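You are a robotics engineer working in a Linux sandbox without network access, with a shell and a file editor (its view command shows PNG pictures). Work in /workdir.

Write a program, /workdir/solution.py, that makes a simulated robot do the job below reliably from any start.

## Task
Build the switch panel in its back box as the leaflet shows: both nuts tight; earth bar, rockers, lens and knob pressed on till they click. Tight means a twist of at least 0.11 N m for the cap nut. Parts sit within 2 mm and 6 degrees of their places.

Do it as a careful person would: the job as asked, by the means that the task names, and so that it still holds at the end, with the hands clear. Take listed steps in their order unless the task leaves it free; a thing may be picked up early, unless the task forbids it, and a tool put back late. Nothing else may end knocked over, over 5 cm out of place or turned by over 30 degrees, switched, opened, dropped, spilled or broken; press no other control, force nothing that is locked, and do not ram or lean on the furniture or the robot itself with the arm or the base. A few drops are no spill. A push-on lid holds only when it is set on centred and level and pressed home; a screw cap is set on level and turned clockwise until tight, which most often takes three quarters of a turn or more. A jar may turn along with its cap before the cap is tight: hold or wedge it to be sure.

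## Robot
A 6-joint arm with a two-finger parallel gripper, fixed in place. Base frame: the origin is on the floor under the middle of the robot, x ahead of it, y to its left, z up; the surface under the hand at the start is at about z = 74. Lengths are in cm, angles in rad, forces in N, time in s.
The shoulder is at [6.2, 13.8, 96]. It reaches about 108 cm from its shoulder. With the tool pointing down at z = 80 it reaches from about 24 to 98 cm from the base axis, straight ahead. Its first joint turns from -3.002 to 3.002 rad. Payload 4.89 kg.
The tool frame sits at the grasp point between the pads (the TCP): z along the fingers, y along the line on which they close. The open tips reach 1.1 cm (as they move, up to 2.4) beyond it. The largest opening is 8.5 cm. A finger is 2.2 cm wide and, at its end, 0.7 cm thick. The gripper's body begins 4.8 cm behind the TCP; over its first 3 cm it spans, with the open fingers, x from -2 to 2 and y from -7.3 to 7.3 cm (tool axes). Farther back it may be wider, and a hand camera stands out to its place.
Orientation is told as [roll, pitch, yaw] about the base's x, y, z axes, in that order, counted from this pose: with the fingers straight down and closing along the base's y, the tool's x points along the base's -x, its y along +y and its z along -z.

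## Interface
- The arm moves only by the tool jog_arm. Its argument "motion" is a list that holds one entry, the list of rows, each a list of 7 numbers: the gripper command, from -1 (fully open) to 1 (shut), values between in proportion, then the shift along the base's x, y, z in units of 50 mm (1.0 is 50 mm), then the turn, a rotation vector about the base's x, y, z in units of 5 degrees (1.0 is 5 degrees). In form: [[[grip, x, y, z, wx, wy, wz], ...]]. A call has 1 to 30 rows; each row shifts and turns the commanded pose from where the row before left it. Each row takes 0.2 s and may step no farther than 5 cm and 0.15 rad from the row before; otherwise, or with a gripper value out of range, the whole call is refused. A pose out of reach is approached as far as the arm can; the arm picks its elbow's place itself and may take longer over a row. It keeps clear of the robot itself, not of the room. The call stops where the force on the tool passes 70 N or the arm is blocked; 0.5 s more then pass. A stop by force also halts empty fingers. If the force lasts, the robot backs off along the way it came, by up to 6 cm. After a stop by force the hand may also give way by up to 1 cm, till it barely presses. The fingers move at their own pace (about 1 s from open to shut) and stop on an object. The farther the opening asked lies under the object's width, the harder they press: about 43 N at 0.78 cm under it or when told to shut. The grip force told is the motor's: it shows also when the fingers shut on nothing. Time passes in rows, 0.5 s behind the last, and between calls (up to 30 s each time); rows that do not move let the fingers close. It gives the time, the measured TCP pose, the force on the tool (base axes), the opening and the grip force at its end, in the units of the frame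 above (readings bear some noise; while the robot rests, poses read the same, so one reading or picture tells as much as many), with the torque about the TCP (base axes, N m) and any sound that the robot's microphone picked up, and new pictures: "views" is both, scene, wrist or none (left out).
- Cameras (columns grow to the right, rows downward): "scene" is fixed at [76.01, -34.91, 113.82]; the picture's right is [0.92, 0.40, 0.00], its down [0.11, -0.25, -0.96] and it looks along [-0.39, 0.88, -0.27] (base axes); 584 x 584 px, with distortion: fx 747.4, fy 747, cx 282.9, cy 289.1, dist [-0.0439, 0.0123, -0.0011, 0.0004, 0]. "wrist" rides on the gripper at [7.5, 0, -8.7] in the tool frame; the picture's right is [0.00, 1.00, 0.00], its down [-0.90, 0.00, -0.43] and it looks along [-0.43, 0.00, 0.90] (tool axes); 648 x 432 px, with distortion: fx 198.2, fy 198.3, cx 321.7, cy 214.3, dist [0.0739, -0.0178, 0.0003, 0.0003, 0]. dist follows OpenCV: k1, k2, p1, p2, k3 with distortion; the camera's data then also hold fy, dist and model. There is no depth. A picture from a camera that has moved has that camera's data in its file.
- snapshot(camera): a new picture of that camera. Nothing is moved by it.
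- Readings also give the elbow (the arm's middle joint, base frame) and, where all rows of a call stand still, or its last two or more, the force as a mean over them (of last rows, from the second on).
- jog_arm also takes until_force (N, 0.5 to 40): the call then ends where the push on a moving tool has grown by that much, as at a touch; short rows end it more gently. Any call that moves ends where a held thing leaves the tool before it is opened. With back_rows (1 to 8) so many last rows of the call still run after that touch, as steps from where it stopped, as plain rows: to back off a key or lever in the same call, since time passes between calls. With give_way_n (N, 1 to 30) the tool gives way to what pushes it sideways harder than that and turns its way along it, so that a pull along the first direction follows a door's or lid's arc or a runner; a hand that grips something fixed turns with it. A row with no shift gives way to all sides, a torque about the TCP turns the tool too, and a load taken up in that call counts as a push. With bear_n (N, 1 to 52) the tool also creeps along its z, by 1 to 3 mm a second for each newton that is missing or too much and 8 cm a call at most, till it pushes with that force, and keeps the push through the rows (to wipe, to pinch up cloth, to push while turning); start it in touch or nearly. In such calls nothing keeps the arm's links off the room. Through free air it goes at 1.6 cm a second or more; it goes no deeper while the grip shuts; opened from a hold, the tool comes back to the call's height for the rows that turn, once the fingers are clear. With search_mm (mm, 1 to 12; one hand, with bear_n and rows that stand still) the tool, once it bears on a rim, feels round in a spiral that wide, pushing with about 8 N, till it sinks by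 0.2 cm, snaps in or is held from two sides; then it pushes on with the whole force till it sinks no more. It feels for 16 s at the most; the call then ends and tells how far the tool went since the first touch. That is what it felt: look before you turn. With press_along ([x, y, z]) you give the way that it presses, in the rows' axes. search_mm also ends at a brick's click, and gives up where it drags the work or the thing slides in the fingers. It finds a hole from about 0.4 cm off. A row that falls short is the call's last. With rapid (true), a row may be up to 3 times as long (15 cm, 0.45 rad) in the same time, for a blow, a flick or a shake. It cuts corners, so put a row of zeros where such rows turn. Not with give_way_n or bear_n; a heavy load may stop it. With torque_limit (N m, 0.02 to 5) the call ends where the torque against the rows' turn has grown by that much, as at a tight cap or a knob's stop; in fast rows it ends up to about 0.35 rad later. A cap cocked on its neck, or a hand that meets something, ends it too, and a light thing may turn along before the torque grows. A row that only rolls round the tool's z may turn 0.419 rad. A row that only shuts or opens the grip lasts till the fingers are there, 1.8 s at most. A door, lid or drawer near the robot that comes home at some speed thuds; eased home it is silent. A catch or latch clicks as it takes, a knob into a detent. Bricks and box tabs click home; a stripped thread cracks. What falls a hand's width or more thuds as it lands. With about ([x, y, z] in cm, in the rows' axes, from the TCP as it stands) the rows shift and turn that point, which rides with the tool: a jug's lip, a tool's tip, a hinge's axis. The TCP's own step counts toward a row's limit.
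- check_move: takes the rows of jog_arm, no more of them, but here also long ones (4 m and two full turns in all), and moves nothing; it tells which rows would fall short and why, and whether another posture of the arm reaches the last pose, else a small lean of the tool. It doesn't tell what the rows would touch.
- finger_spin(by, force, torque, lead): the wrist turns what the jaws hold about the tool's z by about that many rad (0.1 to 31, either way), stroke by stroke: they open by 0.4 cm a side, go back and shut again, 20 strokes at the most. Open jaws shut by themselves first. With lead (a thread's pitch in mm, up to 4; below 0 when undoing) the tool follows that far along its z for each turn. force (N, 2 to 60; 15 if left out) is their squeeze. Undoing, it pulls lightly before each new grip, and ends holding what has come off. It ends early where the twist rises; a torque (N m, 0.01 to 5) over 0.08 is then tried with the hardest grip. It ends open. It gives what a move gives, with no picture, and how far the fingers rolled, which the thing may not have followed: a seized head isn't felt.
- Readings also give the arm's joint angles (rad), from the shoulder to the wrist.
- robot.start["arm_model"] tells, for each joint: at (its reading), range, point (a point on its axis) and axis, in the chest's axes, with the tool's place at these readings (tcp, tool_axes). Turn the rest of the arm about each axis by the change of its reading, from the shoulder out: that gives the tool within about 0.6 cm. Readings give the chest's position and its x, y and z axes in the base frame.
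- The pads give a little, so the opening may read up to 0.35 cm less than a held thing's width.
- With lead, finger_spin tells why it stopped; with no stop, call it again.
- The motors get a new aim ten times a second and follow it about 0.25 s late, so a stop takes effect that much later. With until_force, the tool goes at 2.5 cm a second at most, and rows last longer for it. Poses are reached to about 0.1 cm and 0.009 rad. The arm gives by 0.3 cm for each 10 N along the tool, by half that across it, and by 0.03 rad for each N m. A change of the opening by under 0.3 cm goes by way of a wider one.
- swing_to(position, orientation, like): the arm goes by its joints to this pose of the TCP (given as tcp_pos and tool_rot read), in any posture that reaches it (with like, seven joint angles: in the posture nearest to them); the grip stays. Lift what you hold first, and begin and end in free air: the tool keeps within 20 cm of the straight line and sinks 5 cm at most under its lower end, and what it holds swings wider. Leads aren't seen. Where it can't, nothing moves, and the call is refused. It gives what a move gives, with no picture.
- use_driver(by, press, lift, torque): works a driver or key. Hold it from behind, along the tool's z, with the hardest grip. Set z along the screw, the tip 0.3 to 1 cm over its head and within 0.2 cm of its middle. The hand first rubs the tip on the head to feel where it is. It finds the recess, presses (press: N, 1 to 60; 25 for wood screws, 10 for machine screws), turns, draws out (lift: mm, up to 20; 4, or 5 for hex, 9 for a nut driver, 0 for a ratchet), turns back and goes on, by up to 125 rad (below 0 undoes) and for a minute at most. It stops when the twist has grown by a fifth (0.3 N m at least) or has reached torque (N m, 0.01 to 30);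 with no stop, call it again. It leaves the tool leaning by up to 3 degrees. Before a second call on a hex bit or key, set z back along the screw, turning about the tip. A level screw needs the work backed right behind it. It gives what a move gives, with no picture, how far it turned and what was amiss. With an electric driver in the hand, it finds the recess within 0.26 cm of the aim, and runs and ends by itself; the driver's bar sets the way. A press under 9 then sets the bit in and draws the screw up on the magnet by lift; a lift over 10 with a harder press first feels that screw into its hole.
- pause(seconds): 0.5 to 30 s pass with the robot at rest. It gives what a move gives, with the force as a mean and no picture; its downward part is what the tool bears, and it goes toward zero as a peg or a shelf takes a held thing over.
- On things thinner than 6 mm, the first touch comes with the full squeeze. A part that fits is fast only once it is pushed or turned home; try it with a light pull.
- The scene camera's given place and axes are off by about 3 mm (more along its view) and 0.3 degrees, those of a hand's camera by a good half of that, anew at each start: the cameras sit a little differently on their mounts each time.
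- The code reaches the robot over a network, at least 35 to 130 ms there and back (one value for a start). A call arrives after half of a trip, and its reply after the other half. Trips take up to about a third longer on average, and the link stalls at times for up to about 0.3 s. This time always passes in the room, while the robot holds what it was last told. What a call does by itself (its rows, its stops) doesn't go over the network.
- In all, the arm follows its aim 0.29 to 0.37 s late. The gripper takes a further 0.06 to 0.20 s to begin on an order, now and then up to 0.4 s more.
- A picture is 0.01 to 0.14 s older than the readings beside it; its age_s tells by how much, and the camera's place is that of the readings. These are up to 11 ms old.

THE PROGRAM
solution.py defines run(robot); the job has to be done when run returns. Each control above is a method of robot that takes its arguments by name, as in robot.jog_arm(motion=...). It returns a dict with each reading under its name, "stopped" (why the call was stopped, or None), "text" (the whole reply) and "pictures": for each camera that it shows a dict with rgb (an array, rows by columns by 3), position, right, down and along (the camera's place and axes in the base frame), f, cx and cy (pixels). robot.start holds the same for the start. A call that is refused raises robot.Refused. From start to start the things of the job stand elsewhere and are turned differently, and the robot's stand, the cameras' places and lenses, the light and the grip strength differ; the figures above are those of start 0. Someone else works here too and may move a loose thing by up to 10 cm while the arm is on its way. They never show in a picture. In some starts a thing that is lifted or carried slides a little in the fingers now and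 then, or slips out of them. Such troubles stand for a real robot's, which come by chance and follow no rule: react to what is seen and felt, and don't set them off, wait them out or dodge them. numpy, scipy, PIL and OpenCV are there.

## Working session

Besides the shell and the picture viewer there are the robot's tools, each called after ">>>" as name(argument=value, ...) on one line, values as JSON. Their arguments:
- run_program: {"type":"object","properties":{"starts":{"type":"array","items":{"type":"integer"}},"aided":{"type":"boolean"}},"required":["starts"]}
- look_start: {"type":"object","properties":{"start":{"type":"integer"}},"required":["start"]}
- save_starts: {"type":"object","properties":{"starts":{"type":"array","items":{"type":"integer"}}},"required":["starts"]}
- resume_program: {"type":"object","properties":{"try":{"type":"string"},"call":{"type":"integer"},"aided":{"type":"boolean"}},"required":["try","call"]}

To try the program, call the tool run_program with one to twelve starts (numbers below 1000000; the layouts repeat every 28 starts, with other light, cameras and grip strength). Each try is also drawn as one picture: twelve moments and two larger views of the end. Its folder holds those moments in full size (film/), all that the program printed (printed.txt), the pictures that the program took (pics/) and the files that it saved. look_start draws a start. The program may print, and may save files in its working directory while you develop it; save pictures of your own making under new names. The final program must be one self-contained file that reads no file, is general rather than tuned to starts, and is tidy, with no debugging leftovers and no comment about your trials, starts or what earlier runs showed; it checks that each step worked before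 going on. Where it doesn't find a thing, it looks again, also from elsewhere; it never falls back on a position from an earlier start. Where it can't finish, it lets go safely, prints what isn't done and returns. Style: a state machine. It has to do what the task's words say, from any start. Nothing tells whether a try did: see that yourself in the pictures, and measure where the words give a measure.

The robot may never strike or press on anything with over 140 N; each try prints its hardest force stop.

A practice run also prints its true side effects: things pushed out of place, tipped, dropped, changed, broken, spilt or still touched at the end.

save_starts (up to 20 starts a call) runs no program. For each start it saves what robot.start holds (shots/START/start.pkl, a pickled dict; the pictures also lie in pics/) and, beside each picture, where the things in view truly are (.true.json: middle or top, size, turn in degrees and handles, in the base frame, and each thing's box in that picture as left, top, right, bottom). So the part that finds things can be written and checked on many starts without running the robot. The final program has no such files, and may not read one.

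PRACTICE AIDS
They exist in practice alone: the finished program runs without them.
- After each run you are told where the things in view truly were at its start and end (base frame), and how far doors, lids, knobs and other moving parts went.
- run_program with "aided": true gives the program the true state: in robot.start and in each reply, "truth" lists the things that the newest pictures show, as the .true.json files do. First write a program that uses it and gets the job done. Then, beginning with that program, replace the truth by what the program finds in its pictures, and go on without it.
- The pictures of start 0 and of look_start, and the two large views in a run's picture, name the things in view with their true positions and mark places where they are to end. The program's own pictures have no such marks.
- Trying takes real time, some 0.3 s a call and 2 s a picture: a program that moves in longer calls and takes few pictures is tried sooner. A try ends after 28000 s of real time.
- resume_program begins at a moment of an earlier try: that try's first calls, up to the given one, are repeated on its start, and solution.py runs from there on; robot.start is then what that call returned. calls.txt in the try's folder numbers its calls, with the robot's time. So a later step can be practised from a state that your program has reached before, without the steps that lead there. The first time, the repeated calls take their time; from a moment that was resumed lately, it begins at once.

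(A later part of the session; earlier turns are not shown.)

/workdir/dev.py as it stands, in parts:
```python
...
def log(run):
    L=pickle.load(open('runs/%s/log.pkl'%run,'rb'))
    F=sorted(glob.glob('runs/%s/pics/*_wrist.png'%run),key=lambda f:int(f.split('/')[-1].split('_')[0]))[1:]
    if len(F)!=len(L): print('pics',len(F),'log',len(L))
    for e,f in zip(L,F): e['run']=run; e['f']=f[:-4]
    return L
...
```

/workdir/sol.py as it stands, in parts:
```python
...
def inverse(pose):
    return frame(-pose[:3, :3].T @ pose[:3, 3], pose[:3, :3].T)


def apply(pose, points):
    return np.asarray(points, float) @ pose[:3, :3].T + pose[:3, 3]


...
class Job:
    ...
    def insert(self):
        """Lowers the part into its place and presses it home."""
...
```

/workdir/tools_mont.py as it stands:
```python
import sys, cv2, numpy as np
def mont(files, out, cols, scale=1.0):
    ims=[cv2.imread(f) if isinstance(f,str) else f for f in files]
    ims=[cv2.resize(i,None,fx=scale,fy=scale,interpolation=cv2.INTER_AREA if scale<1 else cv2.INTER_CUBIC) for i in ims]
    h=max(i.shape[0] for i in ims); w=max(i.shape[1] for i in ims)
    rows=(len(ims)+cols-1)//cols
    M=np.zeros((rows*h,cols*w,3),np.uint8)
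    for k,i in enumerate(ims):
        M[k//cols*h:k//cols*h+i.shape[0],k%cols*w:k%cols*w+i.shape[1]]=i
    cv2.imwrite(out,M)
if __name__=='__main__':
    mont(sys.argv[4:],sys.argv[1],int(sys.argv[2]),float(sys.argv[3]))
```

```bash
cd /workdir && for s in 35 41; do echo "=== $s"; grep -v "^ *$" runs/012_start$s/printed.txt | cut -c1-260 | head -120; done
```

```text
=== 35
  [3] locate -> SURVEY
box [53.42 64.65 74.  ] -44.95 mount [-0.17  0.23 -0.19] [ 0.1  0.  -0.2] [('gri', 0.9), ('cov', 0.98), ('lam', 0.66), ('out', 0.64), ('swi', 0.84), ('swi', 0.84), ('swi', 0.56), ('dim', 0.76), ('ear', 0.65), ('roc', 0.87), ('roc', 0.8), ('roc', 0.76), ('len',
  [23] survey -> CHOOSE
[23] t56 earth bar @[33.1  0.4] fit 2.1
   held 0.28 0.71 left 4.47 off [ 0.1  -0.08] F[-0.1, 0.0, -0.3]
   over left 4.46 off [0.03 0.04] F[-0.9, 0.0, 0.1]
   [36]  F[-0.9, 0.5, -1.6] w1.23 ['heard: snap']
   touch left 0.00 off [-0.02  0.04] F[-0.9, 0.5, -1.6]
   pressed left 0.00 off [-0.01  0.08] F[-2.4, -2.7, 8.5]
   seat [0.03 0.02] 0.97
[41] t123 grid @[ -0.4 -11.4] fit 7.4
   held -0.02 0.53 left 3.36 off [0.08 0.15] F[0.4, -0.1, -0.7]
   over left 3.47 off [-0.02  0.04] F[0.3, 0.0, -0.5]
   touch left 2.39 off [-0.09 -0.1 ] F[0.1, -0.3, -0.4]
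   pressed left 1.94 off [-0.03 -0.12] F[1.8, 2.1, 4.1]
   [57] stopped in row 8: it sank and bears again, or is held from two sides F[1.2, -1.6, 2.3] w5.82 []
   searched left -0.03 off [-0.17 -0.05] F[1.2, -1.6, 2.3]
   seat [-0.15 -0.06] 0.71
[61] t164 switch @[-26.5 -13.6] fit 4.6
   [72] stopped in row 10: the held thing left the tool F[1.7, 0.0, 0.0] w0.00 []
   LOST at [-26.  -13.3   5.6] from [-26.6 -13.6   0. ]
The switch slipped out of the fingers.
  [73] carry -> SEARCH
  [79] search -> SURVEY
box [53.42 64.65 74.  ] -44.95 mount [-0.17  0.23 -0.19] [ 0.1  0.  -0.2] [('cov', 0.97), ('lam', 0.64), ('out', 0.62), ('swi', 0.8), ('swi', 0.67), ('dim', 0.74), ('roc', 0.85), ('roc', 0.83), ('roc', 0.71), ('len', 0.7), ('kno', 0.75), ('cap', 0.69), ('cap',
  [91] survey -> CHOOSE
[91] t236 switch @[-20.8  -6.3] fit 4.6
   held -0.10 0.85 left 3.06 off [ 0.01 -0.1 ] F[-0.3, 0.2, -0.9]
   over left 3.07 off [ 0.03 -0.02] F[0.8, 0.1, -0.3]
   touch left 1.79 off [-0.07 -0.01] F[-0.4, -0.9, 0.5]
   pressed left 1.78 off [-0.07  0.03] F[-1.2, -1.0, 5.9]
   [108] stopped in row 8: it sank and bears again, or is held from two sides F[-0.6, -0.7, 0.9] w3.80 []
   searched left -0.01 off [-0.09  0.13] F[-0.6, -0.7, 0.9]
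   seat [-0.02  0.  ] 0.60
[111] t308 switch @[-27.9   7.7] MOVE w2.5 tilt 0.26 4.1
[124] t337 switch @[-23.6   0.6] fit 5.4
   [133] stopped in row 8: the held thing left the tool F[0.3, 1.0, -0.6] w0.00 []
   LOST at [-23.6   0.6   4.7] from [-23.6   0.8   0. ]
The switch slipped out of the fingers.
  [134] carry -> SEARCH
  [136] search -> CHOOSE
[136] t362 switch @[-23.    1.6] fit 5.4
  [138] approach -> CHOOSE
[138] t368 switch @[-23.    2.3] fit 5.4
   held -0.00 0.81 left 3.09 off [0.15 0.08] F[0.3, 0.3, -0.3]
   over left 3.04 off [0.06 0.02] F[-0.6, -0.4, -0.7]
   touch left 1.78 off [-0.02 -0.11] F[-0.1, 1.0, 0.7]
   pressed left 1.77 off [-0.02 -0.1 ] F[-0.1, -1.2, 5.8]
   [154] stopped in row 8: it sank and bears again, or is held from two sides F[-0.8, 0.3, 1.9] w3.80 []
   searched left -0.00 off [-0.04  0.04] F[-0.8, 0.3, 1.9]
   seat [-0.05  0.06] 0.65
  [157] choose -> SURVEY
box [53.42 64.65 74.  ] -44.95 mount [-0.17  0.23 -0.19] [ 0.1  0.  -0.2] [('cov', 0.97), ('lam', 0.68), ('out', 0.67), ('dim', 0.73), ('roc', 0.84), ('roc', 0.8), ('roc', 0.73), ('len', 0.69), ('kno', 0.63), ('cap', 0.66), ('cap', 0.63), ('swi', 0.34)]
  [169] survey -> CHOOSE
[169] t433 switch @[-27.9 -19.3] fit 5.4
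  [171] approach -> SEARCH
  [173] search -> CHOOSE
[173] t475 switch @[-28.  -19.4] fit 5.4
  [175] approach -> SEARCH
  [177] search -> CHOOSE
[177] t488 switch @[-28.  -19.4] fit 5.4
  [179] approach -> SEARCH
  [181] search -> CHOOSE
[181] t501 switch @[-28.  -19.4] fit 5.4
  [183] approach -> SEARCH
  [185] search -> CHOOSE
[185] t514 switch @[-28.  -19.4] fit 5.4
  [187] approach -> SEARCH
  [189] search -> CHOOSE
[189] t528 switch @[-28.  -19.4] fit 5.4
  [191] approach -> SEARCH
  [193] search -> CHOOSE
[193] t541 switch @[-28.  -19.4] fit 5.4
  [195] approach -> SEARCH
  [197] search -> CHOOSE
[197] t554 switch @[-28.  -19.4] fit 5.4
  [199] approach -> SEARCH
  [201] search -> CHOOSE
[201] t567 switch @[-28.  -19.4] fit 5.4
  [203] approach -> SEARCH
  [205] search -> CHOOSE
[205] t581 switch @[-28.  -19.4] fit 5.4
  [207] approach -> SEARCH
  [209] search -> CHOOSE
[209] t594 switch @[-28.  -19.4] fit 5.4
  [211] approach -> SEARCH
  [213] search -> CHOOSE
[213] t608 switch @[-28.  -19.4] fit 5.4
  [215] approach -> SEARCH
  [217] search -> CHOOSE
[217] t621 switch @[-28.  -19.4] fit 5.4
  [219] approach -> SEARCH
  [221] search -> CHOOSE
  [221] choose -> GIVE_UP
Not done: switch, outlet, dimmer, lamp, cover, cap nut, cap nut, rocker, rocker, rocker, knob, lens
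  [221] give_up -> DONE
calls 221 real 1175 cpu 231
=== 41
  [3] locate -> SURVEY
box [39.25 64.68 74.  ] -44.94 mount [ 0.08  0.05 -0.02] [ 0.2 -0.2 -0.1] [('gri', 0.83), ('out', 0.77), ('swi', 0.39), ('cap', 0.62), ('lam', 0.43), ('swi', 0.73), ('swi', 0.38), ('dim', 0.62), ('ear', 0.48), ('roc', 0.39), ('len', 0.61), ('cov', 0.48), ('roc
  [23] survey -> CHOOSE
[23] t54 earth bar @[20.7  4.9] fit 2.9
  [25] approach -> SEARCH
  [29] search -> CHOOSE
[29] t101 earth bar @[20.6  4.9] fit 2.9
  [31] approach -> SEARCH
  [35] search -> CHOOSE
[35] t119 earth bar @[20.6  4.9] fit 2.9
  [37] approach -> SEARCH
  [41] search -> CHOOSE
[41] t138 earth bar @[20.6  4.9] fit 2.9
  [43] approach -> SEARCH
  [49] search -> SURVEY
box [39.25 64.68 74.  ] -44.94 mount [ 0.08  0.05 -0.02] [ 0.2 -0.2 -0.1] [('gri', 0.8), ('out', 0.8), ('swi', 0.36), ('cap', 0.59), ('lam', 0.42), ('swi', 0.75), ('swi', 0.35), ('dim', 0.72), ('ear', 0.49), ('roc', 0.33), ('len', 0.7), ('cov', 0.5), ('roc', 0
  [61] survey -> CHOOSE
[61] t197 earth bar @[20.7  4.9] fit 2.9
  [63] approach -> SEARCH
  [67] search -> CHOOSE
[67] t247 earth bar @[20.6  4.8] fit 2.9
  [69] approach -> SEARCH
  [73] search -> CHOOSE
[73] t266 earth bar @[20.6  4.8] fit 2.9
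  [75] approach -> SEARCH
  [77] search -> CHOOSE
[77] t278 earth bar @[20.6  4.8] fit 2.9
  [79] approach -> SEARCH
  [83] search -> CHOOSE
[83] t298 earth bar @[20.6  4.8] fit 2.9
  [85] approach -> SEARCH
  [89] search -> CHOOSE
[89] t316 earth bar @[20.5  4.9] fit 2.9
  [91] approach -> SEARCH
  [95] search -> CHOOSE
[95] t334 earth bar @[20.5  4.9] fit 2.9
  [97] approach -> SEARCH
  [101] search -> CHOOSE
[101] t355 earth bar @[20.6  4.9] fit 2.9
  [103] approach -> SEARCH
  [107] search -> CHOOSE
[107] t373 earth bar @[20.6  4.8] fit 2.9
  [109] approach -> SEARCH
  [113] search -> CHOOSE
[113] t394 earth bar @[20.5  4.9] fit 2.9
  [115] approach -> SEARCH
  [119] search -> CHOOSE
  [119] choose -> GIVE_UP
Not done: earth bar, grid, switch, switch, switch, outlet, dimmer, lamp, cover, cap nut, cap nut, rocker, rocker, rocker, knob, lens
  [119] give_up -> DONE
calls 119 real 987 cpu 258
```

```bash
cd /workdir && for s in 44 55; do echo "=== $s"; grep -v "^ *$" runs/012_start$s/printed.txt | cut -c1-260 | head -120; done; cat dev.py; cat tmp/show.py
```

```text
=== 44
  [3] locate -> SURVEY
box [32.14 64.74 74.  ] -44.94 mount [-0.07 -0.   -0.03] [ 0.1 -0.  -0. ] [('gri', 0.9), ('cov', 0.97), ('lam', 0.45), ('out', 0.7), ('swi', 0.87), ('swi', 0.81), ('swi', 0.69), ('dim', 0.73), ('ear', 0.62), ('roc', 0.92), ('roc', 0.9), ('roc', 0.8), ('len', 0
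  [23] survey -> CHOOSE
[23] t55 earth bar @[33.4  9.3] fit 2.9
   held 0.09 0.86 left 4.40 off [-0.11 -0.05] F[0.5, -1.1, -0.7]
   over left 4.41 off [-0.07  0.06] F[0.0, 0.0, -1.2]
   [37]  F[-1.0, -0.9, -1.2] w1.29 ['heard: snap']
   touch left 0.01 off [-0.03  0.05] F[-1.0, -0.9, -1.2]
   pressed left 0.01 off [-0.03  0.05] F[-1.7, -3.3, 8.5]
   seat [-0.1   0.07] 0.97
[42] t124 grid @[  9.3 -12.2] fit 7.4
   held -0.00 0.61 left 3.40 off [-0.06 -0.08] F[-0.3, 0.9, -0.6]
   over left 3.44 off [-0.05 -0.02] F[-0.1, 0.1, -0.6]
   touch left 0.01 off [-0.01  0.01] F[1.2, 0.1, 0.1]
   pressed left -0.00 off [-0.02  0.01] F[0.6, -1.1, 5.0]
   seat [-0.08  0.  ] 0.69
[60] t161 switch @[-30.1  -4.2] fit 5.4
   [69] stopped in row 17: the held thing left the tool F[0.4, 0.5, 0.0] w0.02 []
   LOST at [-15.5  -1.7   6.5] from [-30.   -4.2   0. ]
The switch slipped out of the fingers.
  [70] carry -> SEARCH
  [72] search -> CHOOSE
[72] t187 switch @[-16.   -0.5] fit 5.4
  [81] grasp -> SEARCH
  [83] search -> CHOOSE
[83] t213 switch @[-16.3  -0.7] fit 5.4
  [92] grasp -> APPROACH
  [101] grasp -> SEARCH
  [103] search -> CHOOSE
[103] t255 switch @[-16.2  -0.7] fit 5.4
  [112] grasp -> APPROACH
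  [121] grasp -> SEARCH
  [123] search -> CHOOSE
[123] t298 switch @[-16.2  -0.7] fit 5.4
  [132] grasp -> APPROACH
  [141] grasp -> SEARCH
  [143] search -> CHOOSE
[143] t340 switch @[-16.2  -0.7] fit 5.4
  [152] grasp -> APPROACH
  [163] grasp -> SEARCH
  [165] search -> CHOOSE
[165] t386 switch @[-16.5  -0.9] fit 4.6
  [167] approach -> CHOOSE
[167] t391 switch @[-16.1  -0.5] fit 5.4
  [176] grasp -> APPROACH
  [186] grasp -> SEARCH
  [188] search -> CHOOSE
[188] t435 switch @[-16.6  -0.9] fit 4.6
  [197] grasp -> APPROACH
  [206] grasp -> SEARCH
  [208] search -> CHOOSE
[208] t477 switch @[-16.8  -1.1] fit 5.4
  [210] approach -> CHOOSE
[210] t482 switch @[-16.5  -0.8] fit 5.4
  [219] grasp -> APPROACH
  [228] grasp -> SEARCH
  [230] search -> CHOOSE
[230] t524 switch @[-16.8  -1.1] fit 5.4
  [239] grasp -> APPROACH
  [248] grasp -> SEARCH
  [250] search -> CHOOSE
[250] t566 switch @[-17.   -1.3] fit 5.4
  [259] grasp -> APPROACH
  [268] grasp -> SEARCH
  [270] search -> CHOOSE
[270] t608 switch @[-17.4  -1.6] fit 5.4
  [272] approach -> CHOOSE
  [272] choose -> GIVE_UP
Not done: switch, switch, switch, outlet, dimmer, lamp, cover, cap nut, cap nut, rocker, rocker, rocker, knob, lens
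  [272] give_up -> DONE
calls 272 real 1023 cpu 142
=== 55
  [3] locate -> SURVEY
box [49.84 68.2  74.  ] -44.98 mount [0.1  0.06 0.38] [-0.1 -0.   0.1] [('gri', 0.91), ('cov', 0.98), ('lam', 0.77), ('out', 0.76), ('swi', 0.82), ('swi', 0.81), ('swi', 0.78), ('dim', 0.81), ('ear', 0.76), ('roc', 0.96), ('roc', 0.87), ('roc', 0.86), ('len', 
  [23] survey -> CHOOSE
[23] t56 earth bar @[34.5 -9.1] fit 2.9
   held 0.03 0.16 left 4.43 off [-0.05 -0.1 ] F[0.2, 0.0, 0.1]
  [33] carry -> PARK
[37] t121 earth bar @[  4.2 -15.7] fit 2.9
   [47] stopped in row 8: the held thing left the tool F[-1.1, 0.6, 0.3] w0.00 []
   LOST at [  4.2 -15.6   5. ] from [  4.2 -15.7   0. ]
The earth bar slipped out of the fingers.
  [48] carry -> SEARCH
  [50] search -> CHOOSE
[50] t148 earth bar @[  4.2 -17. ] fit 2.9
   held -0.00 0.18 left 4.40 off [ 0.04 -0.14] F[-0.3, -0.4, -0.2]
  [61] carry -> PARK
[65] t191 earth bar @[  4.3 -15.7] fit 2.9
   held -0.05 0.24 left 4.39 off [-0.15  0.05] F[0.7, 0.1, -0.3]
  [79] carry -> PARK
[83] t236 earth bar @[  4.1 -15.5] fit 2.1
   held -0.05 0.45 left 4.46 off [0.16 0.08] F[-0.2, 0.7, -0.4]
   over left 4.43 off [ 0.05 -0.  ] F[0.1, 0.0, -0.6]
   [99] stopped in row 11: the held thing left the tool F[0.3, -0.1, -1.0] w0.00 []
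   touch left 1.90 off [0.03 0.08] F[0.3, -0.1, -1.0]
   pressed left 1.23 off [0.03 0.1 ] F[0.1, -1.5, 10.7]
   searched left 0.76 off [0.65 0.05] F[-0.5, -3.3, 8.6]
   LOST at [0.6 0.  1.6] from [  4.  -15.6   0. ]
The earth bar slipped out of the fingers.
  [102] insert -> SEARCH
  [108] search -> SURVEY
box [49.84 68.2  74.  ] -44.98 mount [0.1  0.06 0.38] [-0.1 -0.   0.1] [('gri', 0.9), ('cov', 0.98), ('lam', 0.76), ('out', 0.77), ('swi', 0.79), ('swi', 0.78), ('swi', 0.78), ('dim', 0.68), ('roc', 0.92), ('roc', 0.89), ('roc', 0.84), ('len', 0.84), ('kno', 0
  [120] survey -> CHOOSE
There is no room to take the earth bar.
  [120] choose -> SURVEY
box [49.84 68.2  74.  ] -44.98 mount [0.1  0.06 0.38] [-0.1 -0.   0.1] [('gri', 0.89), ('cov', 0.97), ('lam', 0.73), ('out', 0.76), ('swi', 0.84), ('swi', 0.81), ('swi', 0.78), ('dim', 0.68), ('ear', 0.31), ('roc', 0.92), ('roc', 0.88), ('roc', 0.84), ('len', 
  [132] survey -> CHOOSE
There is no room to take the earth bar.
  [132] choose -> SURVEY
box [49.84 68.2  74.  ] -44.98 mount [0.1  0.06 0.38] [-0.1 -0.   0.1] [('gri', 0.94), ('cov', 0.98), ('lam', 0.73), ('out', 0.75), ('swi', 0.83), ('swi', 0.83), ('swi', 0.82), ('dim', 0.74), ('ear', 0.32), ('roc', 0.91), ('roc', 0.86), ('roc', 0.84), ('len', 
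  [144] survey -> CHOOSE
[144] t460 earth bar @[53.3  4.2] MOVE w7.2 tilt 0.00 8.0
  [147] approach -> CHOOSE
There is no room to take the earth bar.
  [147] choose -> SURVEY
box [49.84 68.2  74.  ] -44.98 mount [0.1  0.06 0.38] [-0.1 -0.   0.1] [('gri', 0.94), ('cov', 0.98), ('lam', 0.73), ('out', 0.75), ('swi', 0.83), ('swi', 0.83), ('swi', 0.82), ('dim', 0.74), ('ear', 0.32), ('roc', 0.91), ('roc', 0.86), ('roc', 0.84), ('len', 
  [147] survey -> GIVE_UP
Not done: earth bar, grid, switch, switch, switch, outlet, dimmer, lamp, cover, cap nut, cap nut, rocker, rocker, rocker, knob, lens
  [147] give_up -> DONE
calls 147 real 1062 cpu 268
import json,glob,pickle,cv2,numpy as np,time
import sol
from sol import *
from tools_mont import mont
CAM_IN_TOOL=None
def pic(f):
    d=json.load(open(f+'.json')); d['rgb']=cv2.imread(f+'.png')[...,::-1].copy(); return d
def mount_nominal(s):
    st=pickle.load(open('shots/%d/start.pkl'%(s%28),'rb')); v=View(st['pictures']['wrist'])
    T=frame(st['tcp_pos'],Rotation.from_euler('xyz',st['tool_rot']).as_matrix()@HAND_DOWN); return inverse(T)@v.given
def view(f,s,width=8.5,mount=np.eye(4)):
    v=View(pic(f),None,width,mount); v.tool=v.given@inverse(mount_nominal(s)); return v
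def survey_files(s): return [f[:-4] for f in sorted(glob.glob('runs/008_start%d/pics/*_wrist.png'%s))][1:]
SS=(2,3,5,8,14,15,19,20,22,23,25,26)
NAMES={'dimmer module':DIMMER,'earth bar':BAR,'lamp module':LAMP,'rocker':ROCKER,'switch module':SWITCH,'lamp lens':LENS,'cap nut':NUT,'outlet module':OUTLET,'dimmer knob':KNOB,'module grid':GRID,'cover plate':COVER}
def things(T): return [Thing(NAMES[t['name']],flat(*t['centre'][:2],t['foot_top_z'][0],np.radians(t['yaw']))) for t in T]
def truth(s):
    out=[]
    for c in ('scene','wrist'):
        T=json.load(open('shots/%d/pics/000_%s.true.json'%(s,c))); T=T if isinstance(T,list) else T['things']
        for t in things(T):
            if not any(apart(t.pose,o.pose)<.2 for o in out): out.append(t)
    return out
PAL=dict(bench=(90,140,190),white=(255,255,255),cream=(255,240,120),grey=(130,130,130),black=(0,0,0),blue=(0,0,255),orange=(255,130,0),red=(255,0,0),green=(0,180,0),brass=(150,255,0),wood=(140,80,20))
def labels(v):
    o=sum(v.colour(n)[...,None]*np.array(c) for n,c in PAL.items())+(1-v.colour(*PAL))[...,None].clip(0)*np.array((255,0,255))
    return o[...,::-1].clip(0,255).astype(np.uint8)
def bgr(v): return v.image[...,::-1].astype(np.uint8).copy()
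KINDS={k.name:k for k in LEAFLET+(BOX,)}
def log(run):
    L=pickle.load(open('runs/%s/log.pkl'%run,'rb'))
    F=sorted(glob.glob('runs/%s/pics/*_wrist.png'%run),key=lambda f:int(f.split('/')[-1].split('_')[0]))[1:]
    if len(F)!=len(L): print('pics',len(F),'log',len(L))
    for e,f in zip(L,F): e['run']=run; e['f']=f[:-4]
    return L
def lview(e): return View(pic(e['f']),e['tool'],e['width'],e['mount'])
def lknown(e): return [Thing(KINDS[n],p) for n,p in e['known']]
def crop(v,kind,pose,half=60,sc=3,text='',also=None,lab=False):
    im=cv2.resize(labels(v) if lab else (255*(bgr(v)/255.)**.75).astype(np.uint8),None,fx=sc,fy=sc,interpolation=cv2.INTER_CUBIC)
    for ps,col in ((also,(0,255,0)),(pose,(0,0,255))):
        if ps is None: continue
        W=apply(ps,kind.shape.edges(apply(inverse(ps),v.eye))[0]); P=v.project(W[v.shows(W)])
        for q in P: cv2.circle(im,tuple(((q+.5)*sc).astype(int).tolist()),1,col,-1)
    h=half*sc; c=(v.project(apply(pose,(0,0,kind.face[2]/2)))*sc).astype(int).clip(h,np.array(im.shape[1::-1])-h); im=im[c[1]-h:c[1]+h,c[0]-h:c[0]+h].copy()
    cv2.putText(im,text,(3,14),0,.5,(0,255,255),1); return im
def dd(a,b):
    d=inverse(a)@b; return '%s %s'%(d[:3,3].round(2),np.degrees(Rotation.from_matrix(d[:3,:3]).as_rotvec()).round(1))
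np.set_printoptions(suppress=True,linewidth=200)
def true_of(e,kind,near):
    T=[t for t in (e['truth'] or []) if NAMES.get(t['name']) is kind]
    return min(T,key=lambda t:np.linalg.norm(np.array(t['centre'])-near),default=None)
def tline(e,k,p):
    c=apply(p,(0,0,k.height/2)); t=true_of(e,k,c)
    if not t: return 'no truth'
    return 'true d%s yaw%+.0f tilt %s'%((p[:3,:3].T@(np.array(t['centre'])-c)).round(2),np.degrees(wrap(np.radians(t['yaw'])-heading(p),np.pi)),t['tilt'])
import sys; sys.path.insert(0,'.')
from dev import *
L=log(sys.argv[1]); o=[]; a,b=int(sys.argv[2]),int(sys.argv[3]); half=int(sys.argv[4]) if len(sys.argv)>4 else 110
for e in L:
    if a<=e['n']<=b and e['part'] and e['state']!='survey':
        v=lview(e); k=KINDS[e['part'][0]]; p=e['part'][1] if e['held'] is None else v.tool@e['held']
        if e['state'] in('release','check'): p=e['box']@flat(e['slot'],0,k.seat)
        B=inverse(e['box'])@e['tool']
        print(e['n'],e['state'],k.name,tline(e,k,p),'w%.2f'%e['width'],'tool',B[:3,3].round(1),'x',B[:3,0].round(2))
        o+=[crop(v,k,p,half,max(1,170//half),'%d'%e['n'])]
mont(o[:18],'tmp/m.png',6 if half<150 else 4,1)
```

```bash
cd /workdir && python3 tmp/show.py 012_start44 60 125 70; ls runs/012_start44 | head; ls runs/012_start44/film
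```

```text
60 release grid true d[0.   0.08 0.  ] yaw-0 tilt 0 w6.84 tool [0.  0.  8.9] x [ 1. -0.  0.]
62 approach switch true d[-0.04 -0.08  0.03] yaw-0 tilt 0 w5.45 tool [-30.   -4.2   7.8] x [-0.01 -1.    0.  ]
66 grasp switch true d[-0.05 -0.07  0.03] yaw-0 tilt 0 w5.45 tool [-30.   -4.2   4.5] x [-0.01 -1.    0.  ]
68 gripped switch true d[-0.09 -0.01  0.03] yaw-0 tilt 0 w3.80 tool [-30.   -4.2   4.5] x [-0.01 -1.    0.  ]
72 search switch true d[1.   1.41 0.03] yaw+80 tilt 180 w8.50 tool [-15.6  -1.7  17.1] x [-0. -1. -0.]
74 approach switch true d[ 0.32 -0.48  0.03] yaw+3 tilt 180 w5.45 tool [-16.   -0.5   8. ] x [ 0.53 -0.85  0.  ]
78 grasp switch true d[ 0.21 -0.38  0.03] yaw-1 tilt 180 w5.45 tool [-16.   -0.4   4.6] x [ 0.58 -0.81 -0.  ]
83 search switch true d[0.2  0.26 0.03] yaw+1 tilt 180 w8.52 tool [-15.7  -0.3  17. ] x [-0.01 -1.   -0.  ]
85 approach switch true d[ 0.24 -0.43  0.03] yaw+0 tilt 180 w5.44 tool [-16.2  -0.6   7.9] x [ 0.58 -0.82  0.  ]
89 grasp switch true d[0.19 0.01 0.03] yaw+0 tilt 180 w5.44 tool [-15.9  -0.4   4.6] x [ 0.58 -0.82  0.  ]
94 approach switch true d[0.16 0.04 0.03] yaw-0 tilt 180 w5.34 tool [-16.   -0.4   7.8] x [ 0.58 -0.82  0.  ]
98 grasp switch true d[0.19 0.04 0.03] yaw-0 tilt 180 w5.34 tool [-15.9  -0.4   4.5] x [ 0.58 -0.82  0.  ]
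103 search switch true d[0.17 0.07 0.03] yaw-0 tilt 180 w8.54 tool [-15.9  -0.4  17. ] x [-0. -1. -0.]
105 approach switch true d[ 0.24 -0.41  0.03] yaw-0 tilt 180 w5.45 tool [-16.2  -0.7   7.9] x [ 0.57 -0.82  0.  ]
109 grasp switch true d[0.17 0.03 0.03] yaw-0 tilt 180 w5.45 tool [-15.9  -0.4   4.5] x [ 0.57 -0.82  0.  ]
114 approach switch true d[0.15 0.06 0.03] yaw-0 tilt 180 w5.35 tool [-15.9  -0.3   7.8] x [ 0.57 -0.82  0.  ]
118 grasp switch true d[0.19 0.06 0.03] yaw-0 tilt 180 w5.35 tool [-15.8  -0.4   4.5] x [ 0.57 -0.82  0.  ]
123 search switch true d[ 0.21 -0.04  0.03] yaw-0 tilt 180 w8.54 tool [-15.8  -0.4  17. ] x [-0. -1. -0.]
125 approach switch true d[ 0.27 -0.51  0.03] yaw-1 tilt 180 w5.44 tool [-16.3  -0.7   7.9] x [ 0.58 -0.81  0.  ]
calls.txt
film
film.png
log.pkl
pics
printed.txt
solution.py
00_0s.png
01_22s.png
02_55s.png
03_108s.png
04_136s.png
05_176s.png
06_221s.png
07_278s.png
08_348s.png
09_414s.png
10_516s.png
11_613s.png
```

View /workdir/tmp/m.png

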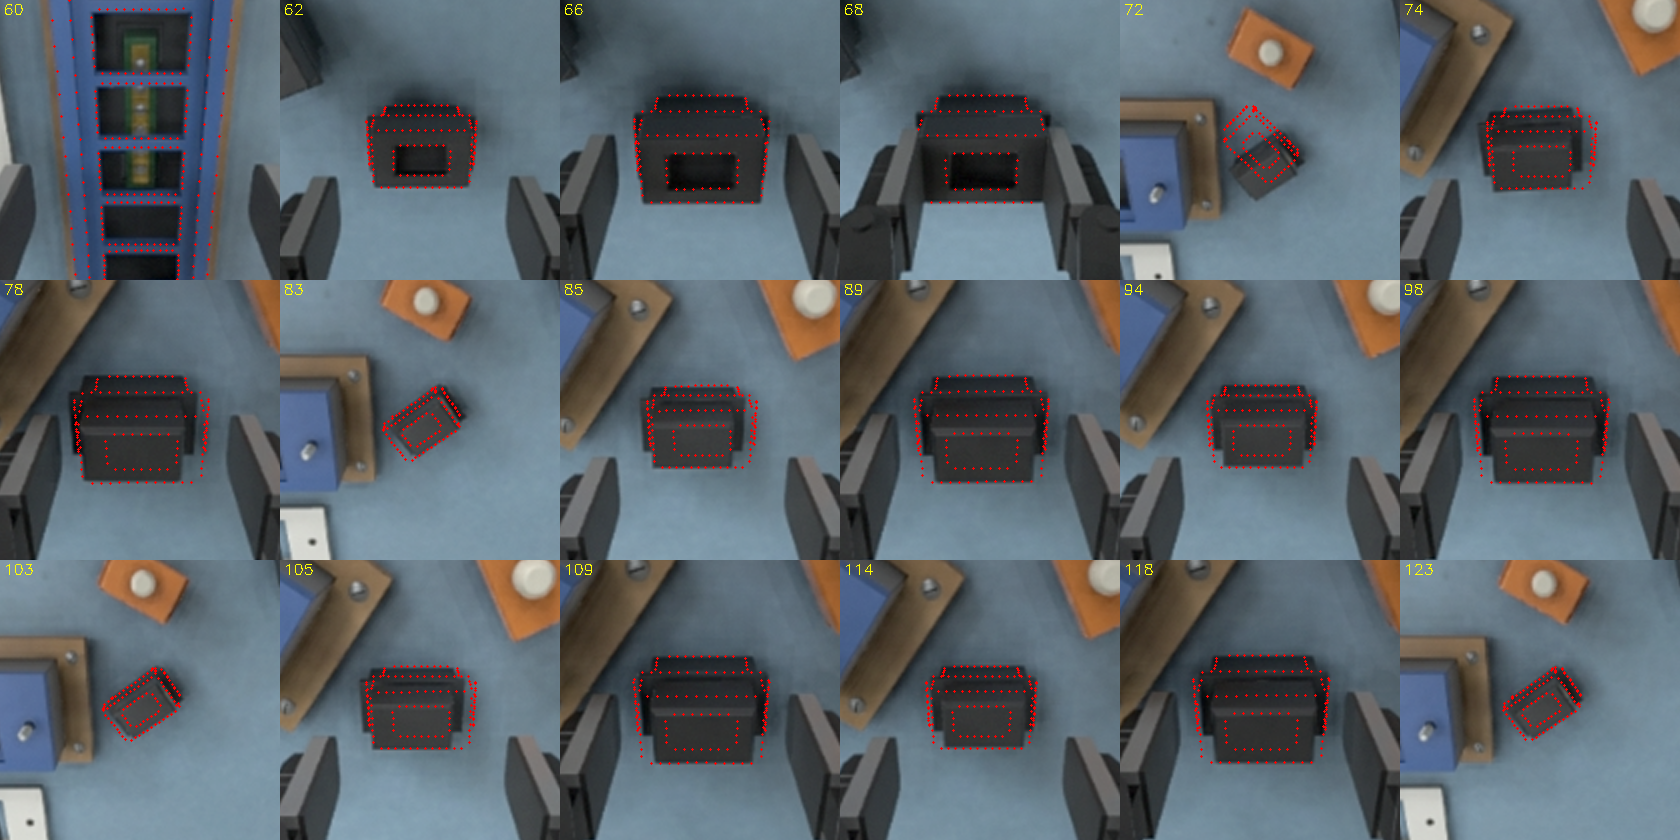

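```bash
cd /workdir && python3 tmp/show.py 012_start35 60 180 90; python3 - <<'E'
import sys; sys.path.insert(0,'.')
from dev import *
L=log('012_start35')
for e in L:
    if 73<=e['n']<=91:
        print(e['n'],e['state'],[(t['name'],apply(inverse(e['box']),t['centre']).round(1),t['tilt'],t['yaw']) for t in e['truth'] if 'switch' in t['name']])
E
```

```text
61 release grid true d[-0.19  0.02  0.  ] yaw-0 tilt 0 w6.87 tool [ 0.1 -0.   9. ] x [-0.99 -0.01  0.13]
63 approach switch true d[0.03 0.03 0.03] yaw-0 tilt 0 w4.54 tool [-26.5 -13.5   7.8] x [ 0.97 -0.25 -0.01]
69 grasp switch true d[0.02 0.01 0.03] yaw+0 tilt 0 w4.54 tool [-26.5 -13.5   4.6] x [ 0.97 -0.24 -0.  ]
71 gripped switch true d[ 0.02 -0.05  0.03] yaw+0 tilt 0 w3.81 tool [-26.5 -13.5   4.6] x [ 0.97 -0.24 -0.  ]
75 search switch true d[-5.53 -2.58  0.03] yaw-77 tilt 180 w8.51 tool [-26.  -13.4  16.9] x [-0. -1. -0.]
77 search switch true d[-5.53 -2.58  0.03] yaw-77 tilt 180 w8.51 tool [-19.1 -21.2  16.9] x [-0. -1. -0.]
79 search switch true d[-5.53 -2.58  0.03] yaw-77 tilt 180 w8.51 tool [-33.   -6.1  17.1] x [-0. -1. -0.]
93 approach switch true d[-0.09  0.06  0.03] yaw-1 tilt 0 w4.65 tool [-21.   -6.3   8.2] x [-0.92 -0.38 -0.  ]
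98 grasp switch true d[-0.09  0.04  0.03] yaw+0 tilt 0 w4.65 tool [-20.7  -6.3   4.5] x [-0.93 -0.38 -0.  ]
100 gripped switch true d[-0.05  0.01  0.03] yaw-1 tilt 0 w3.80 tool [-20.7  -6.3   4.5] x [-0.93 -0.37 -0.  ]
103 carry switch true d[-0.02  0.01  0.07] yaw+0 tilt 0 w3.80 tool [-4.  -0.1 10.3] x [ 1. -0. -0.]
111 release switch true d[0.03 0.17 0.03] yaw-0 tilt 0 w4.85 tool [-4.1  0.2 10.1] x [ 1. -0. -0.]
113 approach switch true d[0.04 0.05 0.03] yaw+0 tilt 0 w4.13 tool [-27.9   7.2   8.1] x [-0.12 -0.96 -0.26]
118 grasp switch true d[0.02 0.04 0.03] yaw+0 tilt 0 w4.13 tool [-27.9   7.3   4.8] x [-0.12 -0.96 -0.26]
120 gripped switch true d[-0.01 -0.04  0.03] yaw+0 tilt 0 w2.49 tool [-27.9   7.3   4.8] x [-0.12 -0.96 -0.26]
126 approach switch true d[ 0.07 -0.1   0.03] yaw+0 tilt 0 w5.44 tool [-23.6   0.5   7.8] x [ 0.99 -0.13 -0.01]
130 grasp switch true d[0.07 0.04 0.03] yaw-0 tilt 0 w5.40 tool [-23.6   0.7   4.7] x [ 0.99 -0.12  0.  ]
132 gripped switch true d[0.03 0.   0.03] yaw-0 tilt 0 w3.86 tool [-23.6   0.7   4.7] x [ 0.99 -0.12  0.  ]
136 search switch true d[1.62 0.8  0.03] yaw-50 tilt 0 w8.54 tool [-23.4   0.5  17. ] x [ 0. -1.  0.]
138 approach switch true d[-0.05  0.75  0.03] yaw+1 tilt 0 w5.40 tool [-23.    1.7   7.8] x [ 0.99 -0.11 -0.  ]
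140 approach switch true d[-0.01  0.05  0.03] yaw+0 tilt 0 w5.40 tool [-23.    2.3   7.8] x [ 1.   -0.09  0.  ]
144 grasp switch true d[-0.01  0.05  0.03] yaw+0 tilt 0 w5.40 tool [-23.1   2.2   4.6] x [ 1.   -0.09  0.  ]
146 gripped switch true d[-0.01 -0.02  0.03] yaw+0 tilt 0 w3.80 tool [-23.1   2.2   4.6] x [ 1.   -0.09  0.  ]
148 carry switch true d[0.04 0.02 0.04] yaw-0 tilt 0 w3.80 tool [-1.3  0.1 10.4] x [1. 0. 0.]
157 release switch true d[-0.03  0.02  0.03] yaw-0 tilt 0 w4.85 tool [-1.5  0.  10.2] x [ 1.  0. -0.]
171 approach switch true d[ 0.26 -0.1   0.03] yaw-0 tilt 180 w5.46 tool [-28.1 -19.4   7.8] x [ 0.85 -0.53  0.  ]
173 search switch true d[ 0.26 -0.1   0.03] yaw-0 tilt 180 w8.54 tool [-28.1 -19.1  16.9] x [-0. -1.  0.]
175 approach switch true d[ 0.23 -0.27  0.03] yaw-1 tilt 180 w5.43 tool [-28.  -19.5   7.9] x [ 0.86 -0.51 -0.  ]
177 search switch true d[ 0.23 -0.27  0.03] yaw-1 tilt 180 w8.52 tool [-28.  -19.4  17.1] x [ 0. -1. -0.]
179 approach switch true d[ 0.21 -0.26  0.03] yaw-2 tilt 180 w5.45 tool [-27.7 -19.5   7.9] x [ 0.87 -0.5   0.  ]
75 search [('switch module', array([-20.9,  -6.3,   1.7]), 0, 157.0), ('switch module', array([-27.9,   7.7,   1.7]), 0, -52.0), ('switch module', array([-28.1, -19. ,   1.7]), 180, -77.0)]
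77 search [('switch module', array([-20.9,  -6.3,   1.7]), 0, 157.0), ('switch module', array([-27.9,   7.7,   1.7]), 0, -52.0), ('switch module', array([-28.1, -19. ,   1.7]), 180, -77.0)]
79 search [('switch module', array([-20.9,  -6.3,   1.7]), 0, 157.0), ('switch module', array([-27.9,   7.7,   1.7]), 0, -52.0), ('switch module', array([-28.1, -19. ,   1.7]), 180, -77.0)]
81 survey [('switch module', array([-20.9,  -6.3,   1.7]), 0, 157.0), ('switch module', array([-27.9,   7.7,   1.7]), 0, -52.0), ('switch module', array([-28.1, -19. ,   1.7]), 180, -77.0)]
83 survey [('switch module', array([-20.9,  -6.3,   1.7]), 0, 157.0), ('switch module', array([-27.9,   7.7,   1.7]), 0, -52.0), ('switch module', array([-28.1, -19. ,   1.7]), 180, -77.0)]
85 survey [('switch module', array([-20.9,  -6.3,   1.7]), 0, 157.0), ('switch module', array([-27.9,   7.7,   1.7]), 0, -52.0), ('switch module', array([-28.1, -19. ,   1.7]), 180, -77.0)]
87 survey [('switch module', array([-20.9,  -6.3,   1.7]), 0, 157.0), ('switch module', array([-27.9,   7.7,   1.7]), 0, -52.0), ('switch module', array([-28.1, -19. ,   1.7]), 180, -77.0)]
89 survey [('switch module', array([-20.9,  -6.3,   1.7]), 0, 157.0), ('switch module', array([-27.9,   7.7,   1.7]), 0, -52.0), ('switch module', array([-28.1, -19. ,   1.7]), 180, -77.0)]
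91 survey [('switch module', array([-20.9,  -6.3,   1.7]), 0, 157.0), ('switch module', array([-27.9,   7.7,   1.7]), 0, -52.0), ('switch module', array([-28.1, -19. ,   1.7]), 180, -77.0)]
```

View /workdir/tmp/m.png

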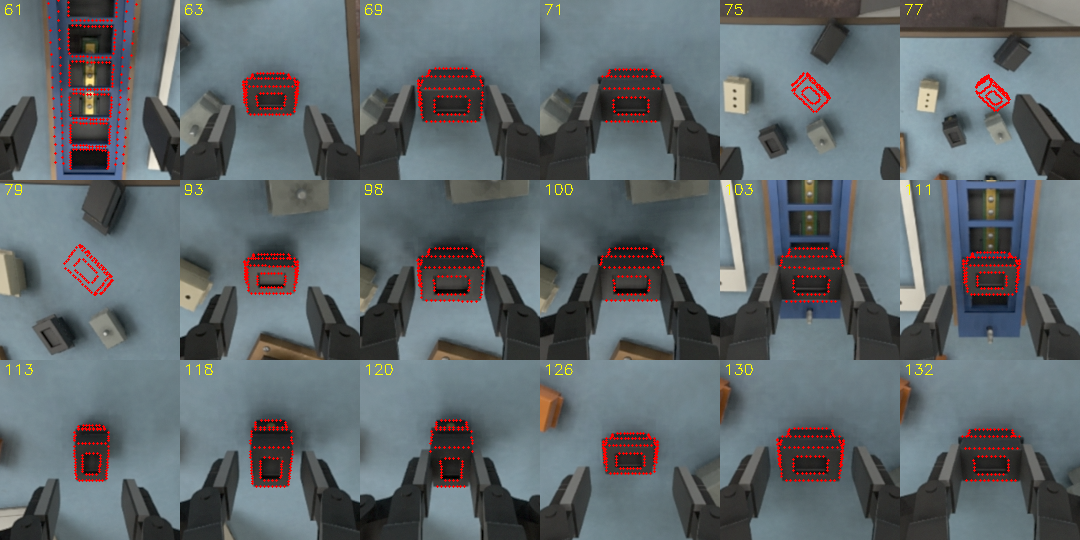

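```bash
cd /workdir && python3 tmp/show.py 012_start55 25 108 90 | cut -c1-140; cp tmp/m.png tmp/m55.png; python3 tmp/show.py 012_start41 24 36 110 | cut -c1-140; cp tmp/m.png tmp/m41.png; for s in 29 37 38 39 40 45 49 52; do echo "== $s: $(grep -c searched runs/012_start$s/printed.txt) searched"; grep -E "LOST|->|crowded|probe|spun 0.1|MOVE" runs/012_start$s/printed.txt | grep -v -E "locate|inspect|INSPECT" | cut -c1-70 | tr '\n' ';' | tr -s ' '; echo; done
```

```text
25 approach earth bar true d[ 0.03 -0.02 -0.01] yaw+0 tilt 0 w2.91 tool [34.4 -9.2  6.1] x [ 0.46 -0.89 -0.  ]
29 grasp earth bar true d[ 0.   -0.04 -0.01] yaw+0 tilt 0 w2.91 tool [34.4 -9.1  3. ] x [ 0.46 -0.89 -0.  ]
31 gripped earth bar true d[ 0.01  0.05 -0.01] yaw+0 tilt 0 w1.32 tool [34.4 -9.1  3. ] x [ 0.46 -0.89 -0.  ]
33 carry earth bar true d[ 0.05 -0.   -0.14] yaw+0 tilt 0 w1.27 tool [-0.1 -0.1  8.2] x [ 1. -0. -0.]
40 approach earth bar true d[ 0.05 -0.01 -0.01] yaw+0 tilt 0 w2.90 tool [  4.1 -15.7   6.2] x [-1.  0.  0.]
44 grasp earth bar true d[ 0.06 -0.01 -0.01] yaw-0 tilt 0 w2.90 tool [  4.1 -15.7   3. ] x [-1.  0.  0.]
46 gripped earth bar true d[ 0.05 -0.01 -0.01] yaw-0 tilt 0 w1.29 tool [  4.1 -15.7   3. ] x [-1.  0.  0.]
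50 search earth bar true d[-0.94 -0.89 -0.11] yaw-42 tilt 90 w8.53 tool [  4.2 -15.7  16.9] x [ 0. -1. -0.]
52 approach earth bar true d[-0.03  0.07 -0.11] yaw-1 tilt 90 w2.88 tool [  4.2 -17.1   6. ] x [-1.   -0.06  0.  ]
56 grasp earth bar true d[-0.07  0.08 -0.11] yaw-0 tilt 90 w2.88 tool [  4.2 -17.1   3. ] x [-1.   -0.05  0.  ]
58 gripped earth bar true d[-0.03 -0.   -0.11] yaw-0 tilt 90 w1.41 tool [  4.2 -17.1   3. ] x [-1.   -0.05  0.  ]
61 carry earth bar true d[-0.01 -0.04 -0.01] yaw-0 tilt 90 w1.41 tool [-0.  -0.1  8.2] x [1. 0. 0.]
68 approach earth bar true d[-0.01  0.1  -0.11] yaw-0 tilt 90 w2.93 tool [  4.3 -15.7   6.1] x [-1. -0.  0.]
74 grasp earth bar true d[ 0.04  0.03 -0.11] yaw-1 tilt 90 w2.93 tool [  4.3 -15.7   3.1] x [-1.   -0.02  0.  ]
76 gripped earth bar true d[-0.03 -0.03 -0.01] yaw+0 tilt 90 w1.39 tool [  4.3 -15.8   3. ] x [-1.   -0.02  0.  ]
79 carry earth bar true d[ 0.05 -0.   -0.1 ] yaw-0 tilt 90 w1.39 tool [-0.1  0.1  8.2] x [1. 0. 0.]
86 approach earth bar true d[-0.09 -0.   -0.11] yaw-0 tilt 90 w2.12 tool [  4.1 -15.5   6. ] x [-1.   -0.01  0.  ]
92 grasp earth bar true d[-0.06  0.1  -0.11] yaw-0 tilt 90 w2.12 tool [  4.  -15.6   2.9] x [-1.  0.  0.]
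94 gripped earth bar true d[-0.01 -0.04 -0.11] yaw+0 tilt 90 w1.38 tool [  4.  -15.6   2.9] x [-1.  0.  0.]
97 carry earth bar true d[-0.02  0.03 -0.07] yaw-0 tilt 90 w1.38 tool [0.2 0.1 8.2] x [ 1.  0. -0.]
104 search earth bar true d[-0.45  0.42  0.69] yaw-45 tilt 90 w8.50 tool [ 0.6  0.1 16.5] x [ 0. -1.  0.]
106 search earth bar true d[-0.45  0.42  0.69] yaw-45 tilt 90 w8.50 tool [ 7.7 -7.9 16.9] x [ 0. -1.  0.]
108 search earth bar true d[-0.45  0.42  0.69] yaw-45 tilt 90 w8.50 tool [-5.8  5.5 16.9] x [ 0. -1.  0.]
25 approach earth bar true d[-0.14 -0.12 -0.01] yaw+1 tilt 0 w2.90 tool [20.8  4.9  6. ] x [-0.94 -0.34  0.  ]
27 search earth bar true d[-0.14 -0.12 -0.01] yaw+1 tilt 0 w8.52 tool [20.5  5.1 17. ] x [-0. -1. -0.]
29 search earth bar true d[-0.14 -0.12 -0.01] yaw+1 tilt 0 w8.52 tool [27.8 -3.  17. ] x [-0. -1. -0.]
31 approach earth bar true d[ 0.01 -0.11 -0.01] yaw-0 tilt 0 w2.98 tool [20.6  4.8  6.1] x [-0.93 -0.36  0.  ]
33 search earth bar true d[ 0.01 -0.11 -0.01] yaw-0 tilt 0 w8.53 tool [20.6  4.8 17. ] x [-0. -1. -0.]
35 search earth bar true d[ 0.01 -0.11 -0.01] yaw-0 tilt 0 w8.53 tool [27.7 -3.2 17. ] x [-0. -1. -0.]
== 29: 4 searched
 [23] survey -> CHOOSE; [113] insert -> PARK; [171] insert -> PARK;[214] t490 cover @[-6.6 9.4] MOVE w0.9 tilt 0.00 2.5; spun 0.15 ['11.624'] left 0.22 off [-0.03 0.08] F[-0.5, 0.3, 0.2]; probe -0.05 left 0.97 off [-0.06 0.03] F[0.5, -0.2, 0.8]; spun 0.15 ['11.798'] left 0.71 off [-0.02 -0.14] F[0.6, 0.2, -0.5]; probe -0.04 left 1.45 off [ 0.06 -0.02] F[-0.1, 0.0, 0.4];
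== 37: 2 searched
 [23] survey -> CHOOSE;[95] t228 switch @[-26.1 14.4] MOVE w3.8 tilt 0.52 5.4; spun 0.15 ['11.589'] left 0.36 off [0.14 0.04] F[-0.4, 0.6, -0.1]; probe -0.05 left 1.14 off [ 0.26 -0.03] F[0.5, 0.9, 0.8]; spun 0.15 ['11.938'] left 0.32 off [ 0.34 -0.03] F[0.3, -0.1, 1.2]; probe -0.03 left 1.08 off [ 0.31 -0.09] F[-0.4, -0.2, -0.1];
== 38: 1 searched
 [23] survey -> CHOOSE; [25] approach -> SEARCH; [27] search -> CHOOSE;[167] t386 lamp @[-32.4 7.4] MOVE w3.8 tilt 0.26 5.4; crowded 0.05; spun 0.15 ['2.461'] left 0.46 off [-0.05 0.09] F[0.0, 0.3, -0.4]; probe -0.06 left 1.19 off [-0.03 0.1 ] F[0.6, -0.7, 0.4]; spun 0.15 ['2.81'] left 0.34 off [-0.01 -0.09] F[-0.3, 0.7, -0.9]; probe -0.05 left 1.06 off [ 0.16 -0.07] F[-0.1, 0.0, 1.1];
== 39: 2 searched
 [23] survey -> CHOOSE;[99] t240 switch @[-25.9 12.8] MOVE w2.5 tilt 0.26 4.1;[189] t428 cover @[-3.5 9.5] MOVE w0.9 tilt 0.00 2.5; spun 0.15 ['11.432'] left 0.46 off [ 0.02 -0.04] F[0.8, -0.4, 0.1]; probe -0.03 left 1.25 off [ 0.03 -0.03] F[-0.9, 0.0, 0.8]; spun 0.15 ['11.781'] left 0.46 off [ 0.06 -0.02] F[0.5, 0.0, -0.1]; probe -0.06 left 1.17 off [0.04 0.09] F[-0.1, 0.5, 0.6];
== 40: 1 searched
 [23] survey -> CHOOSE;[99] t242 switch @[-34.2 8. ] MOVE w3.8 tilt 0.26 5.4; spun 0.15 ['11.572'] left 0.28 off [0.04 0.17] F[0.2, 0.6, 0.7]; probe -0.07 left 1.10 off [0.15 0.16] F[0.8, 1.0, 0.5]; spun 0.15 ['12.235'] left 0.26 off [ 0.1 -0.02] F[0.7, 0.5, -0.5]; probe -0.06 left 1.15 off [0.12 0.1 ] F[1.6, 0.3, 0.8];
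== 45: 0 searched
 [23] survey -> CHOOSE; [25] approach -> CHOOSE; [27] approach -> CHOOSE; [37] carry -> PARK;[133] t310 outlet @[-32. 13.2] MOVE w3.8 tilt 0.52 5.4;[199] t448 cover @[0.1 8.7] MOVE w0.9 tilt 0.00 2.5; spun 0.15 ['2.653'] left 0.40 off [-0.11 0.12] F[0.4, 0.5, 0.0]; probe -0.05 left 1.13 off [-0.06 0.1 ] F[1.0, 0.5, 0.5]; [267] grasp -> APPROACH; spun 0.15 ['11.833'] left 0.27 off [-0.05 -0. ] F[0.5, -0.1, 1.2]; probe -0.04 left 1.14 off [ 0.05 -0.02] F[0.7, -0.3, 0.2];
== 49: 0 searched
 [23] survey -> CHOOSE;[23] t57 earth bar @[27.3 12.6] MOVE w1.3 tilt 0.00 2.9;[168] t405 lamp @[-19.1 8. ] MOVE w3.8 tilt 0.26 5.4; spun 0.13 ['11.868'] left 0.43 off [-0.08 0.07] F[-0.7, -0.1, 1.0]; probe -0.03 left 1.17 off [-0.01 0.04] F[-0.4, 0.5, 1.5]; spun 0.15 ['3.578'] left 0.46 off [-0. -0.04] F[-0.8, -0.1, 0.2]; probe -0.05 left 1.20 off [0.01 0.02] F[0.9, 0.4, 1.2];
== 52: 3 searched
 [23] survey -> CHOOSE; spun 0.15 ['2.81'] left 0.34 off [-0.06 0.06] F[0.0, 0.9, 0.1]; probe -0.04 left 1.07 off [-0.11 0.06] F[0.1, -0.2, 0.8]; spun 0.15 ['12.06'] left 0.37 off [ 0.08 -0.03] F[0.9, 0.3, 1.0]; probe -0.06 left 1.15 off [0.18 0.05] F[-0.4, 0.3, -0.4];[328] t994 lens @[25.1 20.7] MOVE w1.8 tilt 0.00 3.4; crowded 0.24; [331] approach -> SURVEY; [344] survey -> CHOOSE;[344] t1036 lens @[25.1 20.7] MOVE w1.8 tilt 0.00 3.4; [352] grasp -> APPROACH;
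```

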